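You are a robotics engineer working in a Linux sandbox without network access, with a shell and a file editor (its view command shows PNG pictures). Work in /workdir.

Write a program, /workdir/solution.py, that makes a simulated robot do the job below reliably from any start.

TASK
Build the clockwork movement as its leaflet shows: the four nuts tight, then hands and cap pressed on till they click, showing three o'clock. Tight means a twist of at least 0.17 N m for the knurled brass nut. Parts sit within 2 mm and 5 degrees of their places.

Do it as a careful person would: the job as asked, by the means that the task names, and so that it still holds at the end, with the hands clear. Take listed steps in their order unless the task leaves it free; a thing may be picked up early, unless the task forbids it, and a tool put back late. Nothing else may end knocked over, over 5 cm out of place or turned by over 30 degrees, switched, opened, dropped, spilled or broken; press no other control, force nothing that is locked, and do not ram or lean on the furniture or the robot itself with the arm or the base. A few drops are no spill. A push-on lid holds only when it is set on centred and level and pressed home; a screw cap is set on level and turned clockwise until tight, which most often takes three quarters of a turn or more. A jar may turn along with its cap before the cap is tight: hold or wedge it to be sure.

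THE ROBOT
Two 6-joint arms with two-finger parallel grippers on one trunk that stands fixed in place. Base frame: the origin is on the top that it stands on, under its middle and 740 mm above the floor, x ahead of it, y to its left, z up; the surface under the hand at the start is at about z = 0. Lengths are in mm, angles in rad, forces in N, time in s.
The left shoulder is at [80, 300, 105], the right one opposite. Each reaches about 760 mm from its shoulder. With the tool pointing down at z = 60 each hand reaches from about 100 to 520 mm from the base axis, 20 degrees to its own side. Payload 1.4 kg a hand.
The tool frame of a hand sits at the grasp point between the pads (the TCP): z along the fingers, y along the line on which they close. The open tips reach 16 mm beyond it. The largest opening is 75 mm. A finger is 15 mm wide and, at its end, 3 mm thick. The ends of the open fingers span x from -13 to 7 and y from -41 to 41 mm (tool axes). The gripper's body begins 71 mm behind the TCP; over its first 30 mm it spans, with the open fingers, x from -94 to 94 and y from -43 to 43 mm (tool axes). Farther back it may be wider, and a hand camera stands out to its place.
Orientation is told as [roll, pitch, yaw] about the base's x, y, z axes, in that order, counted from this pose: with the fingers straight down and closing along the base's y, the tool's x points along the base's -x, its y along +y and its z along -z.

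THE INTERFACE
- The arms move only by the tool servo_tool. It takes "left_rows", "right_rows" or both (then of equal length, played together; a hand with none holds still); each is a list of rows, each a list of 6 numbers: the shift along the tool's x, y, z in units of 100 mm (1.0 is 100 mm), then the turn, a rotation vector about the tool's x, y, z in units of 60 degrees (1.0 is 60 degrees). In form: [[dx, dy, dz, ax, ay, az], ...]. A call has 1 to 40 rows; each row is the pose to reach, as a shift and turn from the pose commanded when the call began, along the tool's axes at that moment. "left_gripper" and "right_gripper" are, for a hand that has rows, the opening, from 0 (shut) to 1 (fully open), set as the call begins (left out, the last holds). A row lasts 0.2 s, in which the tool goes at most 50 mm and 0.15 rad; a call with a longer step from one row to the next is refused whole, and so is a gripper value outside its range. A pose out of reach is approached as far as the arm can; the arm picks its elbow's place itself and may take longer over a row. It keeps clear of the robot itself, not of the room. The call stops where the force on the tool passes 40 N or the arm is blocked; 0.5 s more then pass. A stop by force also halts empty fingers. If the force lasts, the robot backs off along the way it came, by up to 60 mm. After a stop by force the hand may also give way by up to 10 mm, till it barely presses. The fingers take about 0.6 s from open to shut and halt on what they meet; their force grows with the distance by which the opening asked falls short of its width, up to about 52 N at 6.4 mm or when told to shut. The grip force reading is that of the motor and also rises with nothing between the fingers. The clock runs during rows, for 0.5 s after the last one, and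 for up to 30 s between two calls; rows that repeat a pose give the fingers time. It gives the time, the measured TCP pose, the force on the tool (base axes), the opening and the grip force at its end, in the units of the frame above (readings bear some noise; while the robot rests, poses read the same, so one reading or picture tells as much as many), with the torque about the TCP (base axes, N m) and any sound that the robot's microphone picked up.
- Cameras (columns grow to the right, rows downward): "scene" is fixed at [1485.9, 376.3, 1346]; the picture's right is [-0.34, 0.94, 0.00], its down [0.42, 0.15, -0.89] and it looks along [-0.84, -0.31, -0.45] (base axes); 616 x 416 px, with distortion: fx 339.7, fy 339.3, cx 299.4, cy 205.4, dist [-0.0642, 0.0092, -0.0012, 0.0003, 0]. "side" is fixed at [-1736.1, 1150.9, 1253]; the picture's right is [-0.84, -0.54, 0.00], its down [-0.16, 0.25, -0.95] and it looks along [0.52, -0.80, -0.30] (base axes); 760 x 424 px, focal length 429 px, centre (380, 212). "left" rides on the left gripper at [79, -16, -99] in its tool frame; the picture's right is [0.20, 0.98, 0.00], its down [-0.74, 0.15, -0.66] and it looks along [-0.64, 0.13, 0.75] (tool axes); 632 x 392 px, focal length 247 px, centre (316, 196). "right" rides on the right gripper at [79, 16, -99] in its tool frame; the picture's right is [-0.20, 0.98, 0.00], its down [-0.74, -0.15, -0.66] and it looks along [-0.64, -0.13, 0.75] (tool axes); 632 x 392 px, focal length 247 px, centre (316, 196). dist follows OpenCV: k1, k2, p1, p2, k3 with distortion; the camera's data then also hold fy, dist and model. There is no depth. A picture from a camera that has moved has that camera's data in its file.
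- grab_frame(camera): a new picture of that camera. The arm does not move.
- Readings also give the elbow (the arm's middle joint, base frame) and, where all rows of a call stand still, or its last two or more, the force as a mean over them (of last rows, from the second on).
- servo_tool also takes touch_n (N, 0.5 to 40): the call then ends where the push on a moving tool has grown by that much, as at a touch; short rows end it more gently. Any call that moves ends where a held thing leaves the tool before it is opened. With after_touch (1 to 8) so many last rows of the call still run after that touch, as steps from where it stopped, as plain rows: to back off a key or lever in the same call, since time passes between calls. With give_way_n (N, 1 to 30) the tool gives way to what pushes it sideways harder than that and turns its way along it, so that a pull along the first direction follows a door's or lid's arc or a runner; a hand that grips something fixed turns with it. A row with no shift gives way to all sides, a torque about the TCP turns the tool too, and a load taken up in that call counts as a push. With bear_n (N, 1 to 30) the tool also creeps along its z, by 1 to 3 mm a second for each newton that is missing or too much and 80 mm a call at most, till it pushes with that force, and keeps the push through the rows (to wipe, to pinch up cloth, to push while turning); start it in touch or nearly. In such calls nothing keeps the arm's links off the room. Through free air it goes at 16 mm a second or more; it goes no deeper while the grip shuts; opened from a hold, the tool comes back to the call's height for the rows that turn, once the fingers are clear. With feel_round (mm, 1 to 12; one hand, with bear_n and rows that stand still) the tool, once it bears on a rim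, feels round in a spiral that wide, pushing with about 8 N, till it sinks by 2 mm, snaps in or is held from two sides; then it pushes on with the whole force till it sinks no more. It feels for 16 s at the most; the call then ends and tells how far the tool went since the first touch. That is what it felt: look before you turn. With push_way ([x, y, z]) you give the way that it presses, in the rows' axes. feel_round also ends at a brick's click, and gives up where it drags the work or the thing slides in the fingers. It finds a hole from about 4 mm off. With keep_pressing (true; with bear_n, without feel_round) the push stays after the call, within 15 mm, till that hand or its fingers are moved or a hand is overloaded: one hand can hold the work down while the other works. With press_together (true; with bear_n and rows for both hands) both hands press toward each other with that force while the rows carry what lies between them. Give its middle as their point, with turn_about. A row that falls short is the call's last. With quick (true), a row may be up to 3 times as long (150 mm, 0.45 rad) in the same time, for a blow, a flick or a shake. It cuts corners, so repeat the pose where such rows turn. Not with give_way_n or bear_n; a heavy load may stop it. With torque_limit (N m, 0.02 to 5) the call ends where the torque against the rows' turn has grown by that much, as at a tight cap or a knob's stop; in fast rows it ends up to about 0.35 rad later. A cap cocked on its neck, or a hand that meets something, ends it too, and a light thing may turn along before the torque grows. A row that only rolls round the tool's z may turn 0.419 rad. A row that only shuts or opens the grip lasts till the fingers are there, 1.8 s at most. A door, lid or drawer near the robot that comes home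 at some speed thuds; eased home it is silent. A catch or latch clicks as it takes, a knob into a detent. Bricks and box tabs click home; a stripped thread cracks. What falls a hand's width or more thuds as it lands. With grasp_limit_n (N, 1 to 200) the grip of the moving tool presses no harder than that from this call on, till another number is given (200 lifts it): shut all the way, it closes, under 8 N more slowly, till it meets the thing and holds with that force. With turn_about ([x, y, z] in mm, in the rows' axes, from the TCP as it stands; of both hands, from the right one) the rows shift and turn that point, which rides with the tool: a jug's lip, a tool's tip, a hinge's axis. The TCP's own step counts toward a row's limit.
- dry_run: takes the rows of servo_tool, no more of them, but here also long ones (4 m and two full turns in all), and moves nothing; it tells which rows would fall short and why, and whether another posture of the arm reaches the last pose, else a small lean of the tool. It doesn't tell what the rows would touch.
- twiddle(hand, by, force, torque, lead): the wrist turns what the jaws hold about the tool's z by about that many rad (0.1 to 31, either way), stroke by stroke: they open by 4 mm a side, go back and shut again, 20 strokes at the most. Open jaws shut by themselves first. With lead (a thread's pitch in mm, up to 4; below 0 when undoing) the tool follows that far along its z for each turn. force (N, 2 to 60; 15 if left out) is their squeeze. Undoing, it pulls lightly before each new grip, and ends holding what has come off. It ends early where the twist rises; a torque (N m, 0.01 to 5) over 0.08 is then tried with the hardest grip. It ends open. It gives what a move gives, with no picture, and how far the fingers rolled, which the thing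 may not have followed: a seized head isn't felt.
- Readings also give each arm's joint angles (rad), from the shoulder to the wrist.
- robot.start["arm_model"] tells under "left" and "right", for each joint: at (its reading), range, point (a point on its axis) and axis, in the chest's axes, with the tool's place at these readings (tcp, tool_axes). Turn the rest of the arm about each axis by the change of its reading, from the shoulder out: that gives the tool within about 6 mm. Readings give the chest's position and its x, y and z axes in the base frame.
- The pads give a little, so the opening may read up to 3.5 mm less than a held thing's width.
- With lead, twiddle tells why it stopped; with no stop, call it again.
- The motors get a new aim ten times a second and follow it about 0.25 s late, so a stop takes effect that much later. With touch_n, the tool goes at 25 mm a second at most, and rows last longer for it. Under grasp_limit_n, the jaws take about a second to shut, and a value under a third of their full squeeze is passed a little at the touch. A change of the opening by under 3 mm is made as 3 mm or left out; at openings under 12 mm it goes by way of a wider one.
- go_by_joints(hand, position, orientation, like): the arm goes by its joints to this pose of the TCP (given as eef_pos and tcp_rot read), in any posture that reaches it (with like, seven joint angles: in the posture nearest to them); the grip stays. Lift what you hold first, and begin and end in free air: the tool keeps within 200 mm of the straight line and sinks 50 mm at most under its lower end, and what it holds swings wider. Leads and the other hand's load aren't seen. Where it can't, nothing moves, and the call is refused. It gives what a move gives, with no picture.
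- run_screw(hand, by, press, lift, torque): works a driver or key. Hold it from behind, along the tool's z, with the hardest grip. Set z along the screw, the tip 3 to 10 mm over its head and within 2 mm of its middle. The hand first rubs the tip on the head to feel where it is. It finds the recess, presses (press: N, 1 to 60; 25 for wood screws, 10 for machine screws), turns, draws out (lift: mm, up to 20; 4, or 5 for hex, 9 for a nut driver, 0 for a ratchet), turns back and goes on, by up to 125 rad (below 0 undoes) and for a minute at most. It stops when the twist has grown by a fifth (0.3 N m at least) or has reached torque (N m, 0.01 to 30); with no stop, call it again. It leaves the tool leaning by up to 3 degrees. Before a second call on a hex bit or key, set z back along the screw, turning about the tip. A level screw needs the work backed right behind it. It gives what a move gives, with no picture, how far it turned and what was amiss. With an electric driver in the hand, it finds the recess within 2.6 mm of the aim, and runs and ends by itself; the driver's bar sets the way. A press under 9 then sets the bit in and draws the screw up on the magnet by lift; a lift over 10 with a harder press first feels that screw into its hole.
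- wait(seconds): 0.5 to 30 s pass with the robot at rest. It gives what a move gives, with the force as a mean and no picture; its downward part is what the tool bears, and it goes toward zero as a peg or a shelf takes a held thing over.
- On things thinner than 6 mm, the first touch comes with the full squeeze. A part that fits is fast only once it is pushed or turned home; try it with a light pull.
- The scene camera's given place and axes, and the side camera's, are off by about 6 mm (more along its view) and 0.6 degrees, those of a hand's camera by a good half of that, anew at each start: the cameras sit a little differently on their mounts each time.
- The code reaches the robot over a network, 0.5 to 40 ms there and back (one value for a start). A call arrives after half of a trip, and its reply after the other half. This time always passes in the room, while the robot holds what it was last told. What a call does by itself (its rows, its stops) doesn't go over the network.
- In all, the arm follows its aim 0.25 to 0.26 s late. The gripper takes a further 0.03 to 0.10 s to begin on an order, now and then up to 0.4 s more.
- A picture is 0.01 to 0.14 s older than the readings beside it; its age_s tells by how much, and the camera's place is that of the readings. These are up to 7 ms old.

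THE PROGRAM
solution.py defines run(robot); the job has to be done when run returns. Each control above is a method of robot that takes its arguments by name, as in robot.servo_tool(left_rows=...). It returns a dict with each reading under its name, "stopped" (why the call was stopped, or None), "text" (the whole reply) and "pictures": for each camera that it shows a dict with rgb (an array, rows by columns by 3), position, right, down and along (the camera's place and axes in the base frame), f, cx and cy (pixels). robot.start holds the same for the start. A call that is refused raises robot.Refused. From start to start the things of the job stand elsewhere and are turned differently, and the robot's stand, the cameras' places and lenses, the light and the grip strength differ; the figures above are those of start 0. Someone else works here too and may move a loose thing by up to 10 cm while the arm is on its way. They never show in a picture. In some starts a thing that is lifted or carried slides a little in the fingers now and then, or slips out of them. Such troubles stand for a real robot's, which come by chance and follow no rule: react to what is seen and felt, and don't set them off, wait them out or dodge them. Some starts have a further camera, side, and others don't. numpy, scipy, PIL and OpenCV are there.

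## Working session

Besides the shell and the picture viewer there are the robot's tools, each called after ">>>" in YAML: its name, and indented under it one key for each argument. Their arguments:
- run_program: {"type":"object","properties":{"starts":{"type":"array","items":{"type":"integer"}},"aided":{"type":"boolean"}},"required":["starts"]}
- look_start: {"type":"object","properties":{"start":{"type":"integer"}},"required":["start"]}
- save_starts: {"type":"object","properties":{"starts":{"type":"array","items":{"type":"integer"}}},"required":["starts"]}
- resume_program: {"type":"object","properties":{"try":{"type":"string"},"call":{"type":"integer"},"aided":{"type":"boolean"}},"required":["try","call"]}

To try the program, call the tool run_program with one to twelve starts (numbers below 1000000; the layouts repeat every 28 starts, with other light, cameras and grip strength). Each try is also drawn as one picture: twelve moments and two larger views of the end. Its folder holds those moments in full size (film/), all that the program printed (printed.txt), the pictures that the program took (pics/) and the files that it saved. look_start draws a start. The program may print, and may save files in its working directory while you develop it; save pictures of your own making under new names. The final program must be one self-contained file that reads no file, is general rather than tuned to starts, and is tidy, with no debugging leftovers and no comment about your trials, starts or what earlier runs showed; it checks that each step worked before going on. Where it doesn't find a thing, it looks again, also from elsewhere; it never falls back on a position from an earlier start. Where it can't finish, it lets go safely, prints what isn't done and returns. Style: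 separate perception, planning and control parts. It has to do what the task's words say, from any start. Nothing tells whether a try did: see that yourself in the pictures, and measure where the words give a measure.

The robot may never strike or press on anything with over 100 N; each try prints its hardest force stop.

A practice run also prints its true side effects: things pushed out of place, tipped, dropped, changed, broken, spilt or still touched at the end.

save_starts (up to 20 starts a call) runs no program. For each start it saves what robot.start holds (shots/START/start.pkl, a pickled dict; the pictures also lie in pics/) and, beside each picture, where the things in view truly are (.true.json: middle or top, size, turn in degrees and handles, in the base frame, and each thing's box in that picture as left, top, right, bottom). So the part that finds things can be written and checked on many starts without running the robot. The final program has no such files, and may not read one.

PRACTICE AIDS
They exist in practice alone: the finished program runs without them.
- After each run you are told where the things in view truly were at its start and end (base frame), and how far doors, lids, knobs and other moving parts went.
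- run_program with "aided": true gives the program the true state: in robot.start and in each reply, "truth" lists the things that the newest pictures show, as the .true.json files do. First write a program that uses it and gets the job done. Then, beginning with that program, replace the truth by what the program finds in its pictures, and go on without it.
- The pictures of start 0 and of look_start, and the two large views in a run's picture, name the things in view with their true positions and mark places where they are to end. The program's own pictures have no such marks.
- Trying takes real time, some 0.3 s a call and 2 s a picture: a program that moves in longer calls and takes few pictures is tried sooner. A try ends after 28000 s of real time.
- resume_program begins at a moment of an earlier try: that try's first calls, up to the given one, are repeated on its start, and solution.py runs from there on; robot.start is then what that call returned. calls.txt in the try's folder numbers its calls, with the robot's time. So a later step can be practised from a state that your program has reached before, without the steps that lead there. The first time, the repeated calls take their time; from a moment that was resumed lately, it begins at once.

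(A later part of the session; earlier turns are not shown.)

```bash
cd /workdir/dev; cat src/10_shape* src/15_parts*
```

```text
# =============================================================================
# Perception: shapes of the parts
# =============================================================================

class Shape:
    """A part as sampled edges, upright round rods and solids that hide what is behind."""

    def __init__(self, step=3.0):
        self.step = step
        self.edges = np.zeros((0, 12))   # point, tangent, normals of the two faces
        self.rods = np.zeros((0, 5))     # x, y, z, radius, slope of the radius
        self.drums = np.zeros((0, 5))    # x, y, radius, foot, top
        self.blocks = np.zeros((0, 7))   # x, y, half length, half width, yaw, foot, top

    def add_edges(self, points, tangents, face_a, face_b):
        columns = np.broadcast_arrays(points, tangents, face_a, face_b)
        self.edges = np.r_[self.edges, np.concatenate(columns, axis=1)]

    def line(self, start, end, face_a, face_b):
        start, end = np.array(start, float), np.array(end, float)
        count = max(1, round(np.linalg.norm(end - start) / self.step))
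        share = (np.arange(count)[:, None] + 0.5) / count
        self.add_edges(start + (end - start) * share, unit(end - start), face_a, face_b)

    def outline(self, corners, top=None, foot=None):
        """Upper and lower edges of a polygon: anticlockwise for a body, else a hole."""
        for a, b in zip(corners, [*corners[1:], corners[0]]):
            outward = unit(np.array([b[1] - a[1], a[0] - b[0], 0.0]))
            for z, face in ((top, Z), (foot, -Z)):
                if z is not None:
                    self.line((*a, z), (*b, z), outward, face)

    def circle(self, radius, z, face=Z, at=(0, 0), hole=False):
        count = max(12, round(2 * np.pi * radius / self.step))
        angles = np.arange(count) * 2 * np.pi / count
        radial = np.c_[np.cos(angles), np.sin(angles), np.zeros(count)]
        self.add_edges(np.r_[at, z] + radius * radial, np.cross(Z, radial),
                       face if hole else radial, face)

    def rod(self, profile, at=(0, 0)):
        """Sides of a turned piece, given as (z, radius) from its foot upwards."""
        for (z0, r0), (z1, r1) in zip(profile, profile[1:]):
            count = max(2, round((z1 - z0) / self.step))
            share = (np.arange(count) + 0.5) / count
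            rows = np.broadcast_arrays(*at, z0 + (z1 - z0) * share, r0 + (r1 - r0) * share,
                                       (r1 - r0) / (z1 - z0))
            self.rods = np.r_[self.rods, np.transpose(rows)]
            self.drum((r0 + r1) / 2, z0, z1, at)

    def cylinder(self, radius, foot, top, at=(0, 0), bore=None):
        self.rod([(foot, radius), (top, radius)], at)
        self.circle(radius, top, Z, at)
        self.circle(radius, foot, -Z, at)
        if bore:
            self.circle(bore, top, Z, at, hole=True)
            self.circle(bore + 1.4, foot, -Z, at, hole=True)

    def drum(self, radius, foot, top, at=(0, 0)):
        self.drums = np.r_[self.drums, [[*at, radius, foot, top]]]

    def block(self, half, foot, top, at=(0, 0), yaw=0.0):
        self.blocks = np.r_[self.blocks, [[*at, *half, yaw, foot, top]]]

    def bar(self, start, end, width, foot, top):
        start, end = np.array(start, float), np.array(end, float)
        way = end - start
        self.block((np.linalg.norm(way) / 2, width / 2), foot, top, (start + end) / 2,
                   np.arctan2(way[1], way[0]))

    def ring(self, inner, outer, foot, top, pieces=16):
        middle = (inner + outer) / 2
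        for k in range(pieces):
            angles = (k + np.array([-0.05, 1.05])) * 2 * np.pi / pieces
            self.bar(*polar(middle, angles), outer - inner - 0.6, foot, top)

    def distance(self, points):
        """From each point (in the part's frame) to the nearest solid; below 0 inside."""
        points, drums, blocks = points[..., None, :], self.drums, self.blocks

        def gap(*sides):
            sides = np.array(sides)
            return np.linalg.norm(np.maximum(sides, 0), axis=0) + np.minimum(sides.max(0), 0)

        z = points[..., 2]
        to_drums = gap(np.linalg.norm(points[..., :2] - drums[:, :2], axis=-1) - drums[:, 2],
                       np.maximum(drums[:, 3] - z, z - drums[:, 4]))
        dx, dy = points[..., 0] - blocks[:, 0], points[..., 1] - blocks[:, 1]
        cos, sin = np.cos(blocks[:, 4]), np.sin(blocks[:, 4])
        to_blocks = gap(np.abs(dx * cos + dy * sin) - blocks[:, 2],
                        np.abs(dy * cos - dx * sin) - blocks[:, 3],
                        np.maximum(blocks[:, 5] - z, z - blocks[:, 6]))
        return np.concatenate([to_drums, to_blocks], axis=-1).min(-1)

    def contours(self, eye):
        """Points and tangents of the edges that face an eye (in the part's frame)."""
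        sight = unit(eye - self.edges[:, :3])
        facing = np.maximum((sight * self.edges[:, 6:9]).sum(1),
                            (sight * self.edges[:, 9:]).sum(1)) > 0.05
        points, tangents = [self.edges[facing, :3]], [self.edges[facing, 3:6]]
        offset = eye - self.rods[:, :3]
        radius, slope = self.rods[:, 3], self.rods[:, 4]
        cosine = (radius + slope * offset[:, 2]) / (np.hypot(offset[:, 0], offset[:, 1]) + 1e-9)
        seen = np.abs(cosine) < 0.95
        for side in (-1, 1):
            angle = np.arctan2(offset[seen, 1], offset[seen, 0]) + side * np.arccos(cosine[seen])
            radial = np.c_[np.cos(angle), np.sin(angle), np.zeros(len(angle))]
            points.append(self.rods[seen, :3] + radius[seen, None] * radial)
            tangents.append(unit(Z + slope[seen, None] * radial))
        return np.concatenate(points), np.concatenate(tangents)

    def hides(self, points, eye, grow):
        """Which points (in the part's frame) lie behind its solids, grown by so much."""
        way = (eye - points)[:, None, :] + 1e-9
        start = points[:, None, :]

        def slab(origin, speed, low, high):
            a, b = (low - grow - origin) / speed, (high + grow - origin) / speed
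            return np.minimum(a, b), np.maximum(a, b)

        enter, leave = slab(start[..., 2], way[..., 2], self.drums[:, 3], self.drums[:, 4])
        offset, level = start[..., :2] - self.drums[:, :2], way[..., :2]
        nearest = -(offset * level).sum(-1) / (level ** 2).sum(-1)
        enter, leave = np.maximum(enter, 0), np.minimum(leave, 1)
        closest = offset + np.clip(nearest, enter, leave)[..., None] * level
        hidden = ((enter < leave) & (np.linalg.norm(closest, axis=-1) < self.drums[:, 2] + grow))
        blocks = self.blocks
        enter, leave = slab(start[..., 2], way[..., 2], blocks[:, 5], blocks[:, 6])
        offset = start[..., :2] - blocks[:, :2]
        for half, yaw in ((blocks[:, 2], blocks[:, 4]), (blocks[:, 3], blocks[:, 4] + np.pi / 2)):
            axis = np.c_[np.cos(yaw), np.sin(yaw)]
            near, far = slab((offset * axis).sum(-1), (level * axis).sum(-1), -half, half)
            enter, leave = np.maximum(enter, near), np.minimum(leave, far)
        return hidden.any(1) | (np.maximum(enter, 0) < np.minimum(leave, 1)).any(1)


def rectangle(half_x, half_y, at=(0, 0)):
    return [(at[0] + sx * half_x, at[1] + sy * half_y)
            for sx, sy in ((1, 1), (-1, 1), (-1, -1), (1, -1))]


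def polar(radius, angle):
    return radius * np.stack([np.cos(angle), np.sin(angle)], axis=-1)
# =============================================================================
# Perception: the kit and the gripper
# =============================================================================

# Each part's frame lies under its middle hole as it is to be fitted: x toward XII, z up.
# Heights of places are counted from the table.

PLATE_TOP, PIN_TOP, ARBOR_TOP = 21.0, 74.0, 118.0
PILLAR_TOP, STUD_TOP, FRAME_THICKNESS = 76.3, 93.0, 3.0
PINS = {"great wheel": (-48.8, 0), "minute wheel": (0, 0), "small wheel": (27.7, 27.25),
        "escape wheel": (48, 0), "anchor": (82, 0)}
STUDS = rectangle(80, 52)
TUBE_RADIUS, TUBE_LENGTH = 6.3, 54.0


def back_plate_shape():
    shape = Shape(5.0)
    shape.outline(rectangle(108, 78), foot=0.5)
    shape.outline(rectangle(107, 76.6), top=17.5)
    shape.outline(rectangle(96, 65), top=PLATE_TOP)
    shape.block((108, 78), 0, 16.5)
    shape.block((96, 65), 10, PLATE_TOP)
    shape.step = 3.5
    for at in PINS.values():
        top = ARBOR_TOP if at == (0, 0) else PIN_TOP
        shape.rod([(PLATE_TOP + 1, 2.4), (top - 4, 2.4), (top - 1, 1.5)], at)
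    for at in STUDS:
        shape.rod([(PLATE_TOP, 7.8), (39.6, 4.1), (48.3, 6.9), (60.9, 4.2), (PILLAR_TOP, 8)], at)
        shape.circle(7.8, PLATE_TOP, -Z, at)
        shape.circle(8, PILLAR_TOP, Z, at)
        shape.cylinder(2.6, PILLAR_TOP, STUD_TOP, at)
    return shape


def tube_shape(bare_from, bare_to):
    """The steel tube of a wheel or the anchor, covered between these heights."""
    shape = Shape(2.0)
    shape.rod([(0, TUBE_RADIUS), (bare_to, TUBE_RADIUS)])
    shape.rod([(bare_from, TUBE_RADIUS), (TUBE_LENGTH - 0.5, TUBE_RADIUS)])
    shape.circle(TUBE_RADIUS, 0, -Z)
    shape.circle(TUBE_RADIUS - 0.2, TUBE_LENGTH)
    shape.circle(2.45, TUBE_LENGTH, hole=True)
    shape.drum(TUBE_RADIUS, 0, TUBE_LENGTH)
    return shape


def wheel_shape(spokes, inner, outer, top, barrel=0.0):
    shape = tube_shape(top + 4, max(top - 16, 2))
    collar, half_spoke = 9.5, 2.1
    shape.circle(collar, top + 0.9)
    shape.drum(collar, top - 3, top + 1)
    shape.drum(barrel, 0, top - 4)
    shape.ring(inner, outer, top - 3, top)
    shape.step = 3.0
    shape.circle(outer, top)
    shape.circle(outer, top - 3, -Z, hole=True)
    if barrel:
        shape.circle(barrel, 0, -Z, hole=True)
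    for first in np.arange(spokes) * 2 * np.pi / spokes - np.pi / 2:
        def arc(radius, count):
            inset = np.arcsin(half_spoke / radius)
            return polar(radius, first + np.linspace(inset, 2 * np.pi / spokes - inset, count))
        window = [arc(collar, 2)[0], *arc(inner, 8), arc(collar, 2)[1]]
        for a, b in zip(window, window[1:]):
            shape.line((*a, top), (*b, top), Z, Z)
            shape.line((*a, top - 3), (*b, top - 3), -Z, -Z)
        shape.bar(polar(8, first), polar(inner, first), 2 * half_spoke, top - 3, top)
    return shape


def anchor_shape():
    foot, top = 32.5, 36.9
    shape = tube_shape(top, foot)
    arm = [(2, 6.9), (-9.1, 28), (-23.6, 25.6), (-29.6, 21.2), (-12.7, 22.7), (-3.6, 5.5)]
    for side in (1, -1):
        shape.outline([(x, side * y) for x, y in arm][::side], top, foot)
        shape.bar((-0.5, side * 5), (-10.5, side * 25.3), 4.8, foot, top)
        shape.bar((-10.5, side * 25.3), (-26, side * 23), 4, foot, top)
    return shape


def front_plate_shape():
    shape, top = Shape(4.5), FRAME_THICKNESS
    for side in (1, -1):
        shape.outline(rectangle(89, 8, (0, side * 52)), top, 0)
        shape.block((89, 8), 0, top, (0, side * 52))
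        shape.block((7, 44), 0, top, (side * 80, 0))
        for z, face in ((top, Z), (0, -Z)):
            shape.line((side * 87, -44, z), (side * 87, 44, z), X * side, face)
            for half in (1, -1):
                shape.line((side * 73, half * 5, z), (side * 73, half * 44, z), -X * side, face)
                shape.line((side * 6, half * 9, z), (side * 6, half * 44, z), X * side, face)
                shape.line((side * 9, half * 5, z), (side * 73, half * 5, z), Y * half, face)
        shape.rod([(top, 2), (10, 2)], (0, side * 52))
    shape.block((73, 5), 0, top)
    shape.block((6, 44), 0, top)
    for at in STUDS:
        shape.circle(3.3, top, Z, at, hole=True)
    shape.step = 2.5
    shape.cylinder(10.2, top, 13.8, bore=2.55)
    return shape


def dial_shape():
    inner, outer, foot, top = 41.6, 62.0, 8.5, 11.0
    shape = Shape(5.0)
    shape.circle(outer, top)
    shape.circle(outer, foot, -Z)
    shape.circle(inner, top, hole=True)
    shape.ring(inner, outer, foot, top, pieces=20)
    shape.step = 1.2
    for side in (1, -1):
        shape.line((62.5, side * 7.4, 10.6), (71, side * 0.8, 10.6), Z, Z)
        shape.drum(5.4, 0, foot, (0, side * 52))
        shape.drum(3.5, 0, foot, (side * 52, 0))
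    return shape


def hand_shape(hub, neck, widest, half_width, length):
    shape, level = Shape(1.5), 2.0
    shape.cylinder(hub, 0, 8, bore=2.25)
    side = [(hub, 1.6), (neck, 1.7), (widest, half_width), (length, 0.2)]
    for a, b in zip(side, side[1:]):
        for sign in (1, -1):
            shape.line((a[0], sign * a[1], level), (b[0], sign * b[1], level), Z, -Z)
    shape.bar((0, 0), (length - 3, 0), 3.2, level - 1, level)
    shape.bar((widest - 2, 0), (widest + 4, 0), 1.4 * half_width, level - 1, level)
    return shape


def nut_shape():
    shape = Shape(1.5)
    shape.cylinder(12.1, 3.2, 13, bore=2.9)
    shape.cylinder(7.9, 0, 3.2, bore=2.9)
    return shape


def cap_shape():
    shape = Shape(1.2)
    shape.rod([(0, 6.75), (8.8, 6.75), (10.1, 6.45), (11.4, 4.0), (12.1, 0.5)])
    shape.circle(6.75, 0, -Z)
    shape.circle(3.7, 0, -Z, hole=True)
    shape.circle(6.45, 10.1)
    return shape


@dataclass(eq=False)
class Kind:
    name: str
    shape: Shape
    colour: str
    face: float          # height of the face by which it is found
    rest: float          # height at which it waits
    symmetry: int        # like positions in a turn; 0 for a round part

    def __post_init__(self):
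        self.skin = self.shape.edges[::max(1, len(self.shape.edges) // 70), :3]
        self.radius = np.linalg.norm(self.shape.edges[:, :2], axis=1).max()
        self.height = max(self.shape.drums[:, 4].max(), self.shape.edges[:, 2].max())
        self.bulk = np.hypot(self.radius, self.height)
        balls = np.r_[self.shape.rods[:, :4], self.shape.edges[:, :4] * [1, 1, 1, 0]]
        self.balls = balls[np.unique(np.rint(balls / 3.5), axis=0, return_index=True)[1]]


BACK_PLATE = Kind("back plate", back_plate_shape(), "brass", PLATE_TOP, 0, 1)
WHEELS = [Kind("great wheel", wheel_shape(6, 35, 40.2, 15, barrel=19), "brass", 15, 10, 6),
          Kind("minute wheel", wheel_shape(5, 25, 30.2, 22), "brass", 22, 10, 5),
          Kind("small wheel", wheel_shape(4, 20, 25.2, 29), "brass", 29, 10, 4),
          Kind("escape wheel", wheel_shape(3, 14, 17.6, 36), "brass", 36, 10, 3)]
ANCHOR = Kind("anchor", anchor_shape(), "blue", 36.9, 10, 1)
FRONT_PLATE = Kind("front plate", front_plate_shape(), "brass", FRAME_THICKNESS, 14, 2)
DIAL = Kind("dial", dial_shape(), "white", 11, 0, 1)
NUT = Kind("nut", nut_shape(), "brass", 13, 0, 0)
HOUR_HAND = Kind("hour hand", hand_shape(7.8, 26, 30, 5.8, 41.3), "blue", 2, 0, 1)
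MINUTE_HAND = Kind("minute hand", hand_shape(6.8, 43.5, 47, 3.1, 58.5), "blue", 2, 0, 1)
CAP = Kind("cap", cap_shape(), "brass", 10, 0, 0)
TRAIN, CLOCK_HANDS = [*WHEELS, ANCHOR], [MINUTE_HAND, HOUR_HAND]
SMALL_PARTS = [*CLOCK_HANDS, NUT, NUT, NUT, NUT, CAP]
KIT = [BACK_PLATE, FRONT_PLATE, DIAL, *TRAIN, *SMALL_PARTS]
LOOKALIKES = {HOUR_HAND: MINUTE_HAND, MINUTE_HAND: HOUR_HAND, CAP: NUT, NUT: CAP}

# The gripper in its tool frame. A finger's sections, from the tip: z, x of the side
# toward the camera, x of the far side, and y of its two faces from half the opening.
FINGER = [(14.3, 6.2, -5.6, 0.0, 2.5),
          (-12.5, 6.2, -29.0, 0.6, 7.3),
          (-48.0, 6.2, -61.0, 3.0, 22.1)]
FULL_OPENING, TIP = 75.0, 15.5


def finger_corners(opening, side):
    """Per section: the inner and outer corner toward the camera, then the far ones."""
    return np.array([[(x, side * (opening / 2 + y), z)
                      for x, y in ((near, inner), (near, outer), (far, inner + 3), (far, inner))]
                     for z, near, far, inner, outer in FINGER])


def open_fingers_shape(opening):
    shape = Shape(2.0)
    for side in (1, -1):
        tip, knee, root = finger_corners(opening, side)
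        for a, b in ((tip[0], tip[1]), (tip[0], tip[3]), (tip[1], knee[1]), (tip[3], knee[3]),
                     (knee[1], root[1]), (knee[3], (knee[3] + root[3]) / 2)):
            shape.line(a, b, X, X)
    return shape


def gripper_hulls(opening):
    """Convex pieces of the gripper that its own camera sees."""
    hulls = [np.array([(x, y, z) for x in (-40, 14) for z in (-56, -95)
                       for y in np.array([-1, 1]) * max(opening / 2 + 26, 33)])]
    for side in (1, -1):
        tip, knee, root = finger_corners(opening, side)
        hulls += [np.r_[tip, knee], np.r_[knee, root], np.r_[root, root + (0, side * 3, -14)]]
    return hulls
```

```bash
cd /workdir/dev; cat src/20_fit* src/30_arm* src/35_world*
```

```text
# =============================================================================
# Perception: fitting a shape to a picture
# =============================================================================

ORIENTATIONS = 8


class Picture:
    """A hand camera's picture with its colour edges, sorted by their direction."""

    def __init__(self, data):
        self.focal, self.centre = data["f"], np.array([data["cx"], data["cy"]]) - 0.5
        self.rgb = np.ascontiguousarray(data["rgb"][..., :3])
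        if "dist" in data:
            def lens(focal_y):
                return np.array([[self.focal, 0, self.centre[0]],
                                 [0, focal_y, self.centre[1]], [0, 0, 1]])
            self.rgb = cv2.undistort(self.rgb, lens(data["fy"]), np.array(data["dist"]),
                                     None, lens(self.focal))
        self.height, self.width = self.rgb.shape[:2]
        self.lab = cv2.cvtColor(self.rgb.astype(np.float32) / 255, cv2.COLOR_RGB2LAB)
        smooth = cv2.GaussianBlur(self.lab * np.float32([1, 1.2, 1.2]), (0, 0), 0.6)
        self.slope_x = cv2.Scharr(smooth, cv2.CV_32F, 1, 0) / 32
        self.slope_y = cv2.Scharr(smooth, cv2.CV_32F, 0, 1) / 32
        self.blind = np.zeros((self.height, self.width), np.uint8)
        self.evidence_maps = {}

    def project(self, points):
        depth = np.maximum(points[..., 2:], 1.0)
        return points[..., :2] / depth * self.focal + self.centre

    def sees(self, pixels, margin=4):
        column, row = np.moveaxis(np.rint(pixels).astype(int), -1, 0)
        inside = ((column >= margin) & (column < self.width - margin)
                  & (row >= margin) & (row < self.height - margin))
        return inside & (self.blind[row * inside, column * inside] == 0)

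    def read(self, image, pixels):
        grid = np.asarray(pixels, np.float32)
        values = cv2.remap(image, grid.reshape(len(grid), -1, 2), None, cv2.INTER_CUBIC,
                           borderMode=cv2.BORDER_REPLICATE)
        return values.reshape(grid.shape[:-1] + image.shape[2:])

    @staticmethod
    def edge_strength(slope_x, slope_y, nx, ny):
        """Colour change across an edge, less part of the change along it."""
        across = np.linalg.norm(slope_x * nx + slope_y * ny, axis=-1)
        along = np.linalg.norm(slope_y * nx - slope_x * ny, axis=-1)
        return np.maximum(across - 0.8 * along, 0)

    def evidence(self, pixels, normals, blur):
        """How well edges with these normals are borne out within about `blur` pixels."""
        if blur not in self.evidence_maps:
            maps = []
            for angle in np.arange(ORIENTATIONS) * np.pi / ORIENTATIONS:
                strength = self.edge_strength(self.slope_x, self.slope_y,
                                              np.float32(np.cos(angle)), np.float32(np.sin(angle)))
                level = strength ** 2 / (strength ** 2 + 9)
                size = 2 * (blur // 2) + 1
                level = cv2.dilate(level, np.ones((size, size)))
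                maps.append(cv2.GaussianBlur(level, (0, 0), 0.6 * blur))
            maps = np.array(maps)
            maps -= 0.5 * maps.mean(0)
            self.evidence_maps[blur] = maps
        angle = np.arctan2(normals[..., 1], normals[..., 0])
        layer = np.rint(angle * ORIENTATIONS / np.pi).astype(int) % ORIENTATIONS
        column, row = np.moveaxis(np.rint(pixels).astype(int), -1, 0)
        return self.evidence_maps[blur][layer, row.clip(0, self.height - 1),
                                        column.clip(0, self.width - 1)]

    def edges_near(self, pixels, normals, reach):
        """Offsets along the normals, and strengths, of the edges near some pixels."""
        offsets = np.arange(-reach, reach + 0.1, 0.5)
        grid = pixels[:, None] + offsets[:, None] * normals[:, None]
        sideways = (normals[:, ::-1] * [-1, 1])[:, None]
        slopes = [sum(self.read(image, grid + k * sideways) for k in (-1, 0, 1)) / 3
                  for image in (self.slope_x, self.slope_y)]
        strength = self.edge_strength(*slopes, normals[:, :1, None], normals[:, 1:, None])
        before, here, after = strength[:, :-2], strength[:, 1:-1], strength[:, 2:]
        peak = (here > before) & (here >= after)
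        fine = 0.25 * (after - before) / np.maximum(2 * here - before - after, 1e-6)
        return offsets[1:-1] + fine * peak, peak * here ** 2 / (here ** 2 + 4)


@dataclass
class Outline:
    """The visible edge points of a shape at one pose, as a picture shows them."""
    pixels: np.ndarray
    normals: np.ndarray
    motion: np.ndarray   # change of each pixel with the shape's twist


@dataclass
class Fit:
    """A shape's fitted pose, and its twist from the expected one as the filter takes it."""
    frame: np.ndarray
    information: np.ndarray
    pull: np.ndarray     # information times twist
    support: float       # share of the visible edge points that the picture bears out
    count: int

    def blur(self, noise):
        damping = np.linalg.inv(np.eye(6) + self.information @ noise)
        self.information, self.pull = damping @ self.information, damping @ self.pull

    def surprise(self, doubt):
        """The squared distance from the expectation, in standard deviations."""
        information = self.information + np.linalg.inv(spread(30, 0.3))
        twist = np.linalg.solve(information, self.pull)
        return twist @ np.linalg.solve(np.eye(6) + information @ doubt, self.pull)


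def visible_points(picture, camera, shape, frame, others):
    eye = carry(inverse(frame), camera[:3, 3])
    local, tangents = shape.contours(eye)
    points, tangents = carry(frame, local), tangents @ frame[:3, :3].T
    seen = carry(inverse(camera), points)
    keep = (seen[:, 2] > 25) & picture.sees(picture.project(seen))
    keep[keep] = ~shape.hides(local[keep], eye, -0.6)
    for other, other_frame in others:
        back = inverse(other_frame)
        keep[keep] = ~other.hides(carry(back, points[keep]), carry(back, camera[:3, 3]), -0.1)
    return points[keep], tangents[keep]


def trace(picture, camera, shape, frame, others=()):
    points, tangents = visible_points(picture, camera, shape, frame, others)
    seen = carry(inverse(camera), points)
    lens = np.zeros((len(seen), 2, 3))
    lens[:, 0, 0] = lens[:, 1, 1] = 1
    lens[:, :, 2] = -seen[:, :2] / seen[:, 2:]
    lens = (lens * picture.focal / seen[:, 2:, None]) @ camera[:3, :3].T
    along = unit(np.einsum("nij,nj->ni", lens, tangents))
    swing = np.cross((points - frame[:3, 3])[:, None], lens)
    return Outline(picture.project(seen), along[:, ::-1] * [1, -1],
                   np.concatenate([lens, swing], axis=2))


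def rough_twist(picture, outline, covariance, reach):
    """The twist under the prior that best lays an outline on edges, by random search."""
    rng = np.random.default_rng(0)
    some = rng.permutation(len(outline.pixels))[:260]
    pixels, normals, motion = outline.pixels[some], outline.normals[some], outline.motion[some]
    gram = np.einsum("nij,nik->jk", motion, motion) / len(some)
    prior = np.linalg.inv(covariance)
    scatter = np.linalg.inv(prior + gram / reach ** 2)
    best = np.zeros((1, 6))
    while True:
        size = np.sqrt(np.trace(gram @ scatter))
        blur = 1 if size < 3.5 else 2 if size < 7 else 4
        draws = rng.standard_normal((900, 6)) @ np.linalg.cholesky(scatter).T
        twists = np.r_[best, best[np.arange(900) % len(best)] + draws]
        moved = pixels + np.einsum("nij,kj->kni", motion, twists)
        score = 60 * picture.evidence(moved, normals, blur).mean(1)
        score -= 0.5 * np.einsum("ki,ij,kj->k", twists, prior, twists)
        best = twists[np.argsort(-score)[:12]]
        if size < 1.5:
            return best[0]
        scatter = np.linalg.inv(2 * np.linalg.inv(scatter) + 2 * gram / size ** 2)


def fit_shape(picture, camera, shape, frame, covariance, others=(), reach=10.0):
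    """Refines a shape's pose, known to this covariance, on a picture's edges."""
    outline = trace(picture, camera, shape, frame, others)
    if len(outline.pixels) < 10:
        return Fit(frame, np.zeros((6, 6)), np.zeros(6), 0.0, 0)
    prior = np.linalg.inv(covariance)
    fitted = nudged(frame, rough_twist(picture, outline, covariance, reach))
    for blur in (1.5, 1.0, 0.7, 0.6):
        outline = trace(picture, camera, shape, fitted, others)
        count = len(outline.pixels)
        if count < 10:
            return Fit(frame, np.zeros((6, 6)), np.zeros(6), 0.0, 0)
        offsets, strengths = picture.edges_near(outline.pixels, outline.normals, 2 + 1.5 * blur)
        slope = np.einsum("ni,nij->nj", outline.normals, outline.motion)
        trust = 1 / (0.4 ** 2 * (1 + count / 40))
        drift, step = twist_between(frame, fitted), np.zeros(6)
        for _ in range(6):
            match = strengths * np.exp(-0.5 * ((offsets - (slope @ step)[:, None]) / blur) ** 2)
            total = match.sum(1)
            weight = trust * total / (total + 0.25)
            target = (match * offsets).sum(1) / (total + 1e-9)
            information = slope.T @ (weight[:, None] * slope)
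            pull = slope.T @ (weight * target) + information @ drift
            step = np.linalg.solve(information + prior, pull) - drift
        fitted = nudged(fitted, step)
    return Fit(fitted, information, pull, float(match.max(1).mean()), count)


def colour_map(picture, colour):
    """How much each pixel looks like brass, blued steel or white enamel, from 0 to 1."""
    rgb = picture.rgb.astype(np.float32) + 4
    red, green, blue = np.moveaxis(rgb / rgb.sum(-1, keepdims=True), -1, 0)
    if colour == "brass":
        return np.clip((green - blue - 0.11) / 0.14, 0, 1)
    if colour == "blue":
        return np.clip((blue - red + 0.08) / 0.3, 0, 1)
    return np.clip(rgb.min(-1) / 90 - 0.9, 0, 1)


def rays(picture, camera, frame, angles, radii, height):
    """The pixels of points at these angles and radii round a part's axis."""
    level = radii[:, None] * polar(1, angles)[..., None, :]
    points = np.concatenate([level, np.full(level.shape[:-1] + (1,), height)], -1)
    return picture.project(carry(inverse(camera) @ frame, points)).clip(-9, 9999)


def pointer_colour(picture, camera, frame, kind, angles):
    """For a clock hand turned by each angle: the shares of its pointer that are blue and in view."""
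    pixels = rays(picture, camera, frame, angles, np.linspace(12, kind.radius - 6, 14), kind.face)
    seen = picture.sees(pixels)
    return (picture.read(colour_map(picture, "blue"), pixels) * seen).mean(-1), seen.mean(-1)


def angle_of_pointer(picture, camera, frame, kind):
    """Where a clock hand points from its assumed way, or None."""
    angles = np.radians(np.arange(-180, 180, 2))
    blue, _ = pointer_colour(picture, camera, frame, kind, angles)
    return angles[blue.argmax()] if blue.max() > 0.2 else None


def lacks_pointer(picture, camera, frame, kind):
    blue, seen = pointer_colour(picture, camera, frame, kind, np.radians([-3, 0, 3]))
    return seen.min() > 0.3 and (blue / seen).max() < 0.15


def dial_face(picture, camera, frame, angles):
    """The colours of the band of numerals at these angles, and whether they are in view."""
    pixels = rays(picture, camera, frame, angles, np.linspace(46.5, 54.5, 9), DIAL.face)
    return picture.read(picture.lab, pixels).mean(-2), picture.sees(pixels).all(-1)


def angle_of_twelve(picture, camera, frame):
    """Where the dial's red numeral lies from its assumed place, or None."""
    angles = np.radians(np.arange(-180, 180, 2))
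    colours, seen = dial_face(picture, camera, frame, angles)
    if seen.sum() < 40:
        return None
    redness = (colours[:, 1] - np.median(colours[seen, 1])) * seen
    redness = sum(np.roll(redness, k) for k in range(-2, 3)) / 5
    return angles[redness.argmax()] if redness.max() > 6 else None


def turn_of_numerals(picture, camera, frame):
    """The dial's small turn from its assumed yaw, and from how many numerals."""
    window, offset, count = np.radians(np.arange(-10, 10.1, 0.5)), 0.0, 0
    for _ in range(3):
        angles = offset + np.arange(12)[:, None] * np.pi / 6 + window
        colours, seen = dial_face(picture, camera, frame, angles)
        light = colours[seen.all(1), :, 0]
        paper = np.linspace(light[:, :5].max(1), light[:, -5:].max(1), len(window), axis=1)
        ink = np.maximum(paper - light - 1.5, 0)
        ink = ink[ink.max(1, initial=0) > 3]
        count = len(ink)
        if count < 3:
            return 0.0, 0
        offset += np.median(ink @ window / ink.sum(1))
    return offset, count


# =============================================================================
# The arms' linkage
# =============================================================================

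class Linkage:
    """An arm as the robot's own model gives it. Works on many postures at once."""

    TURNING = [0, 1, 3, 4, 5, 6]
    MASSES = np.array([1.3, 0.9, 0.46, 0.35, 0.7])
    STRAIGHT_ELBOW = 0.42    # near it, the elbow's travel adds little reach and counts less
    WORTH = np.array([1, 1, 1 / 3, 1, 1, 1])

    def __init__(self, start, side):
        model, chest = start["arm_model"][side], np.array(start["chest position"])
        self.at = np.array(model["at"])[self.TURNING]
        self.low, self.high = np.array(model["range"])[self.TURNING].T
        self.low[2] = max(self.low[2], self.STRAIGHT_ELBOW)
        self.points = np.array(model["point"])[self.TURNING] + chest
        self.axes = unit(np.array(model["axis"])[self.TURNING])
        axes = Rotation.from_matrix(np.transpose(model["tool_axes"])).as_matrix()
        self.tool = pose(np.array(model["tcp"]) + chest, axes)
        self.base = self.points[0, :2]

    def chain(self, joints):
        """The tool's pose, and a point on and the direction of each joint's axis."""
        angles = (np.asarray(joints) - self.at)[..., None, None]
        frame = np.broadcast_to(np.eye(4), angles.shape[:-3] + (4, 4))
        points, axes = [], []
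        for k, (point, axis) in enumerate(zip(self.points, self.axes)):
            points.append(frame[..., :3, :3] @ point + frame[..., :3, 3])
            axes.append(frame[..., :3, :3] @ axis)
            cross, angle = skew(axis), angles[..., k, :, :]
            change = np.sin(angle) * cross + (1 - np.cos(angle)) * (cross @ cross)
            step = np.zeros(frame.shape)
            step[..., :3, :3], step[..., :3, 3] = change, -change @ point
            frame = frame + frame @ step
        return frame @ self.tool, np.stack(points, -2), np.stack(axes, -2)

    def tool_at(self, joints):
        return self.chain(joints)[0]

    def motion(self, joints):
        """The tool's pose and its twist per unit of each joint (in columns)."""
        tool, points, axes = self.chain(joints)
        swing = np.cross(axes, tool[..., None, :3, 3] - points)
        return tool, np.swapaxes(np.concatenate([swing, axes], -1), -1, -2)

    def solve(self, targets, seed=None, bias=0.0):
        """Joints for these tool poses and how far, biased or not, they are inside their ranges."""
        targets = np.asarray(targets)
        joints = np.array(np.broadcast_to(self.guess(targets) if seed is None else seed,
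                                          targets.shape[:-2] + (6,)))
        scale = np.array([300.0] * 3 + [1.0] * 3)
        for _ in range(25):
            tool, motion = self.motion(joints)
            twist = np.cross(tool[..., :3, :3], targets[..., :3, :3], axis=-2).sum(-1) / 2
            error = np.concatenate([targets[..., :3, 3] - tool[..., :3, 3], twist], -1) / scale
            if np.abs(error).max() < 1e-6:
                break
            motion = motion / scale[:, None]
            back = np.swapaxes(motion, -1, -2)
            damped = back @ motion + 1e-4 * np.eye(6)
            step = np.linalg.solve(damped, back @ error[..., None])[..., 0]
            joints += step * np.minimum(1, 0.4 / (np.abs(step).max(-1, keepdims=True) + 1e-12))
        margin = np.minimum((joints - self.low + np.minimum(bias, 0)) * self.WORTH,
                            self.high - joints - np.maximum(bias, 0)).min(-1)
        return joints, np.where(np.abs(error).max(-1) < 1e-3, margin, -1.0)

    def guess(self, targets):
        offset = targets[..., :2, 3] - self.base
        bearing = np.arctan2(offset[..., 1], offset[..., 0])
        heading = np.arctan2(-targets[..., 0, 1], targets[..., 1, 1])
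        joints = np.zeros(targets.shape[:-2] + (6,)) + (0, 0.3, 1.5, 1.1, np.pi / 2, 0)
        joints[..., 0] = bearing * self.axes[0, 2]
        joints[..., 5] = wrap(heading - bearing) * np.sign(self.axes[5, 2])
        return joints

    def loads(self, joints):
        """Rough torques (N m) of the arm's own weight on its joints."""
        tool, points, axes = self.chain(joints)
        middles = np.r_[(points[1:4] + points[2:5]) / 2, [points[5], carry(tool, (8, 0, -90))]]
        weights = -9.81e-3 * self.MASSES[:, None] * Z
        return np.r_[0, [np.cross(middles[k - 1:] - points[k], weights[k - 1:]).sum(0) @ axes[k]
                         for k in range(1, 6)]]
# =============================================================================
# Perception: one estimate of the arms' errors and the parts' poses (a Kalman filter)
# =============================================================================

def transport(origin, point):
    """Turns a twist about one point into the same twist about another."""
    matrix = np.eye(6)
    matrix[:3, 3:] = -skew(point - origin)
    return matrix


def axes_of(frame):
    return np.kron(np.eye(2), frame[:3, :3])


class Belief:
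    """The joint covariance of all that is estimated; each owner has a slice of it."""

    def __init__(self):
        self.covariance = np.zeros((0, 0))
        self.owners = []

    def enrol(self, owner, covariance):
        size = len(self.covariance)
        owner.slot = slice(size, size + len(covariance))
        self.covariance = np.pad(self.covariance, (0, len(covariance)))
        self.covariance[owner.slot, owner.slot] = covariance
        self.owners.append(owner)

    def blank(self):
        return np.zeros((6, len(self.covariance)))

    def doubt(self, slopes):
        return slopes @ self.covariance @ slopes.T

    def redefine(self, slot, slopes, noise):
        """The errors in a slot become this mix of the present errors, plus noise."""
        rows, own = slopes @ self.covariance, self.doubt(slopes) + noise
        self.covariance[slot], self.covariance[:, slot] = rows, rows.T
        self.covariance[slot, slot] = own

    def loosen(self, owner, noise):
        self.covariance[owner.slot, owner.slot] += noise

    def learn(self, slopes, information, pull):
        """Takes in a measured twist, given as its information and information * twist."""
        reach = self.covariance @ slopes.T
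        gain = reach @ np.linalg.inv(np.eye(6) + information @ slopes @ reach)
        change = gain @ pull
        self.covariance -= gain @ information @ reach.T
        self.covariance = (self.covariance + self.covariance.T) / 2
        for owner in self.owners:
            owner.correct(change[owner.slot])
        return change


class Tool:
    """Where a tool truly is. Each joint has an offset, sags under load and wanders."""

    OFFSET = np.full(6, 0.03)
    SAG = np.radians([0, 0.04, 0.06, 0.4, 0.75, 0.3])
    SAG_DOUBT = np.radians([0.001, 0.04, 0.04, 0.25, 0.4, 0.5])
    WANDER = np.array([1.6, 1.2, 1.4, 2.0, 2.0, 2.5]) * 1e-3
    parent = None

    def __init__(self, belief, linkage):
        self.belief, self.linkage = belief, linkage
        self.errors = np.r_[np.zeros(6), self.SAG, np.zeros(6)]
        self.joints = linkage.at.copy()
        self.loads = linkage.loads(self.joints)
        belief.enrol(self, np.diag(np.r_[self.OFFSET, self.SAG_DOUBT, self.WANDER] ** 2))

    def correct(self, change):
        self.errors += change

    def deviation(self, loads):
        return self.errors[:6] + self.errors[6:12] * loads + self.errors[12:]

    def follow(self, joints):
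        """Takes a new reading; the wander is forgotten with the way that was gone."""
        kept = np.exp(-0.02 - np.linalg.norm(joints - self.joints) / 0.6)
        self.joints, self.loads = joints, self.linkage.loads(joints)
        slot, slopes = slice(self.slot.stop - 6, self.slot.stop), self.belief.blank()
        slopes[:, slot] = kept * np.eye(6)
        self.errors[12:] *= kept
        self.belief.redefine(slot, slopes, np.diag((1 - kept ** 2) * self.WANDER ** 2))

    def true_joints(self):
        return self.joints + self.deviation(self.loads)

    def as_read(self, true_joints):
        return true_joints - self.deviation(self.linkage.loads(true_joints))

    @property
    def frame(self):
        return self.linkage.tool_at(self.true_joints())

    def slopes(self):
        motion, slopes = self.linkage.motion(self.true_joints())[1], self.belief.blank()
        slopes[:, self.slot] = np.c_[motion, motion * self.loads, motion]
        return slopes


class Body:
    """A part or a camera: on the table (no parent), on a tool or on another part."""

    def __init__(self, belief, kind, local, covariance, parent=None):
        self.belief, self.kind, self.local, self.parent = belief, kind, local, parent
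        self.sightings, self.losses = 0, 0
        belief.enrol(self, covariance)

    def correct(self, change):
        self.local = nudged(self.local, change)

    @property
    def frame(self):
        return self.parent.frame @ self.local if self.parent else self.local

    @property
    def toppled(self):
        return tilt_of(self.frame) > 0.3

    def slopes(self):
        if self.parent is None:
            slopes = self.belief.blank()
            slopes[:, self.slot] = np.eye(6)
            return slopes
        base = self.parent.frame
        slopes = transport(base[:3, 3], (base @ self.local)[:3, 3]) @ self.parent.slopes()
        slopes[:, self.slot] += axes_of(base)
        return slopes

    def hand_over(self, parent, noise):
        """From now on it moves with another parent; the noise is in the room's axes."""
        frame, slopes, axes = self.frame, self.slopes(), np.eye(6)
        if parent:
            slopes, axes = relative_slopes(self, parent), axes_of(parent.frame).T
        self.parent, self.local = parent, inverse(parent.frame) @ frame if parent else frame
        self.belief.redefine(self.slot, axes @ slopes, axes @ noise @ axes.T)

    def reset(self, parent, local, covariance):
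        self.parent, self.local = parent, local
        self.belief.redefine(self.slot, self.belief.blank(), covariance)

    def state(self):
        return self.parent, self.local, self.belief.covariance.copy()

    def restore(self, state):
        self.parent, self.local, self.belief.covariance = state

    def loosen(self, noise):
        axes = axes_of(self.parent.frame).T if self.parent else np.eye(6)
        self.belief.loosen(self, axes @ noise @ axes.T)


def relative_slopes(body, other):
    """How the errors move a body as seen from another."""
    return body.slopes() - transport(other.frame[:3, 3], body.frame[:3, 3]) @ other.slopes()
```

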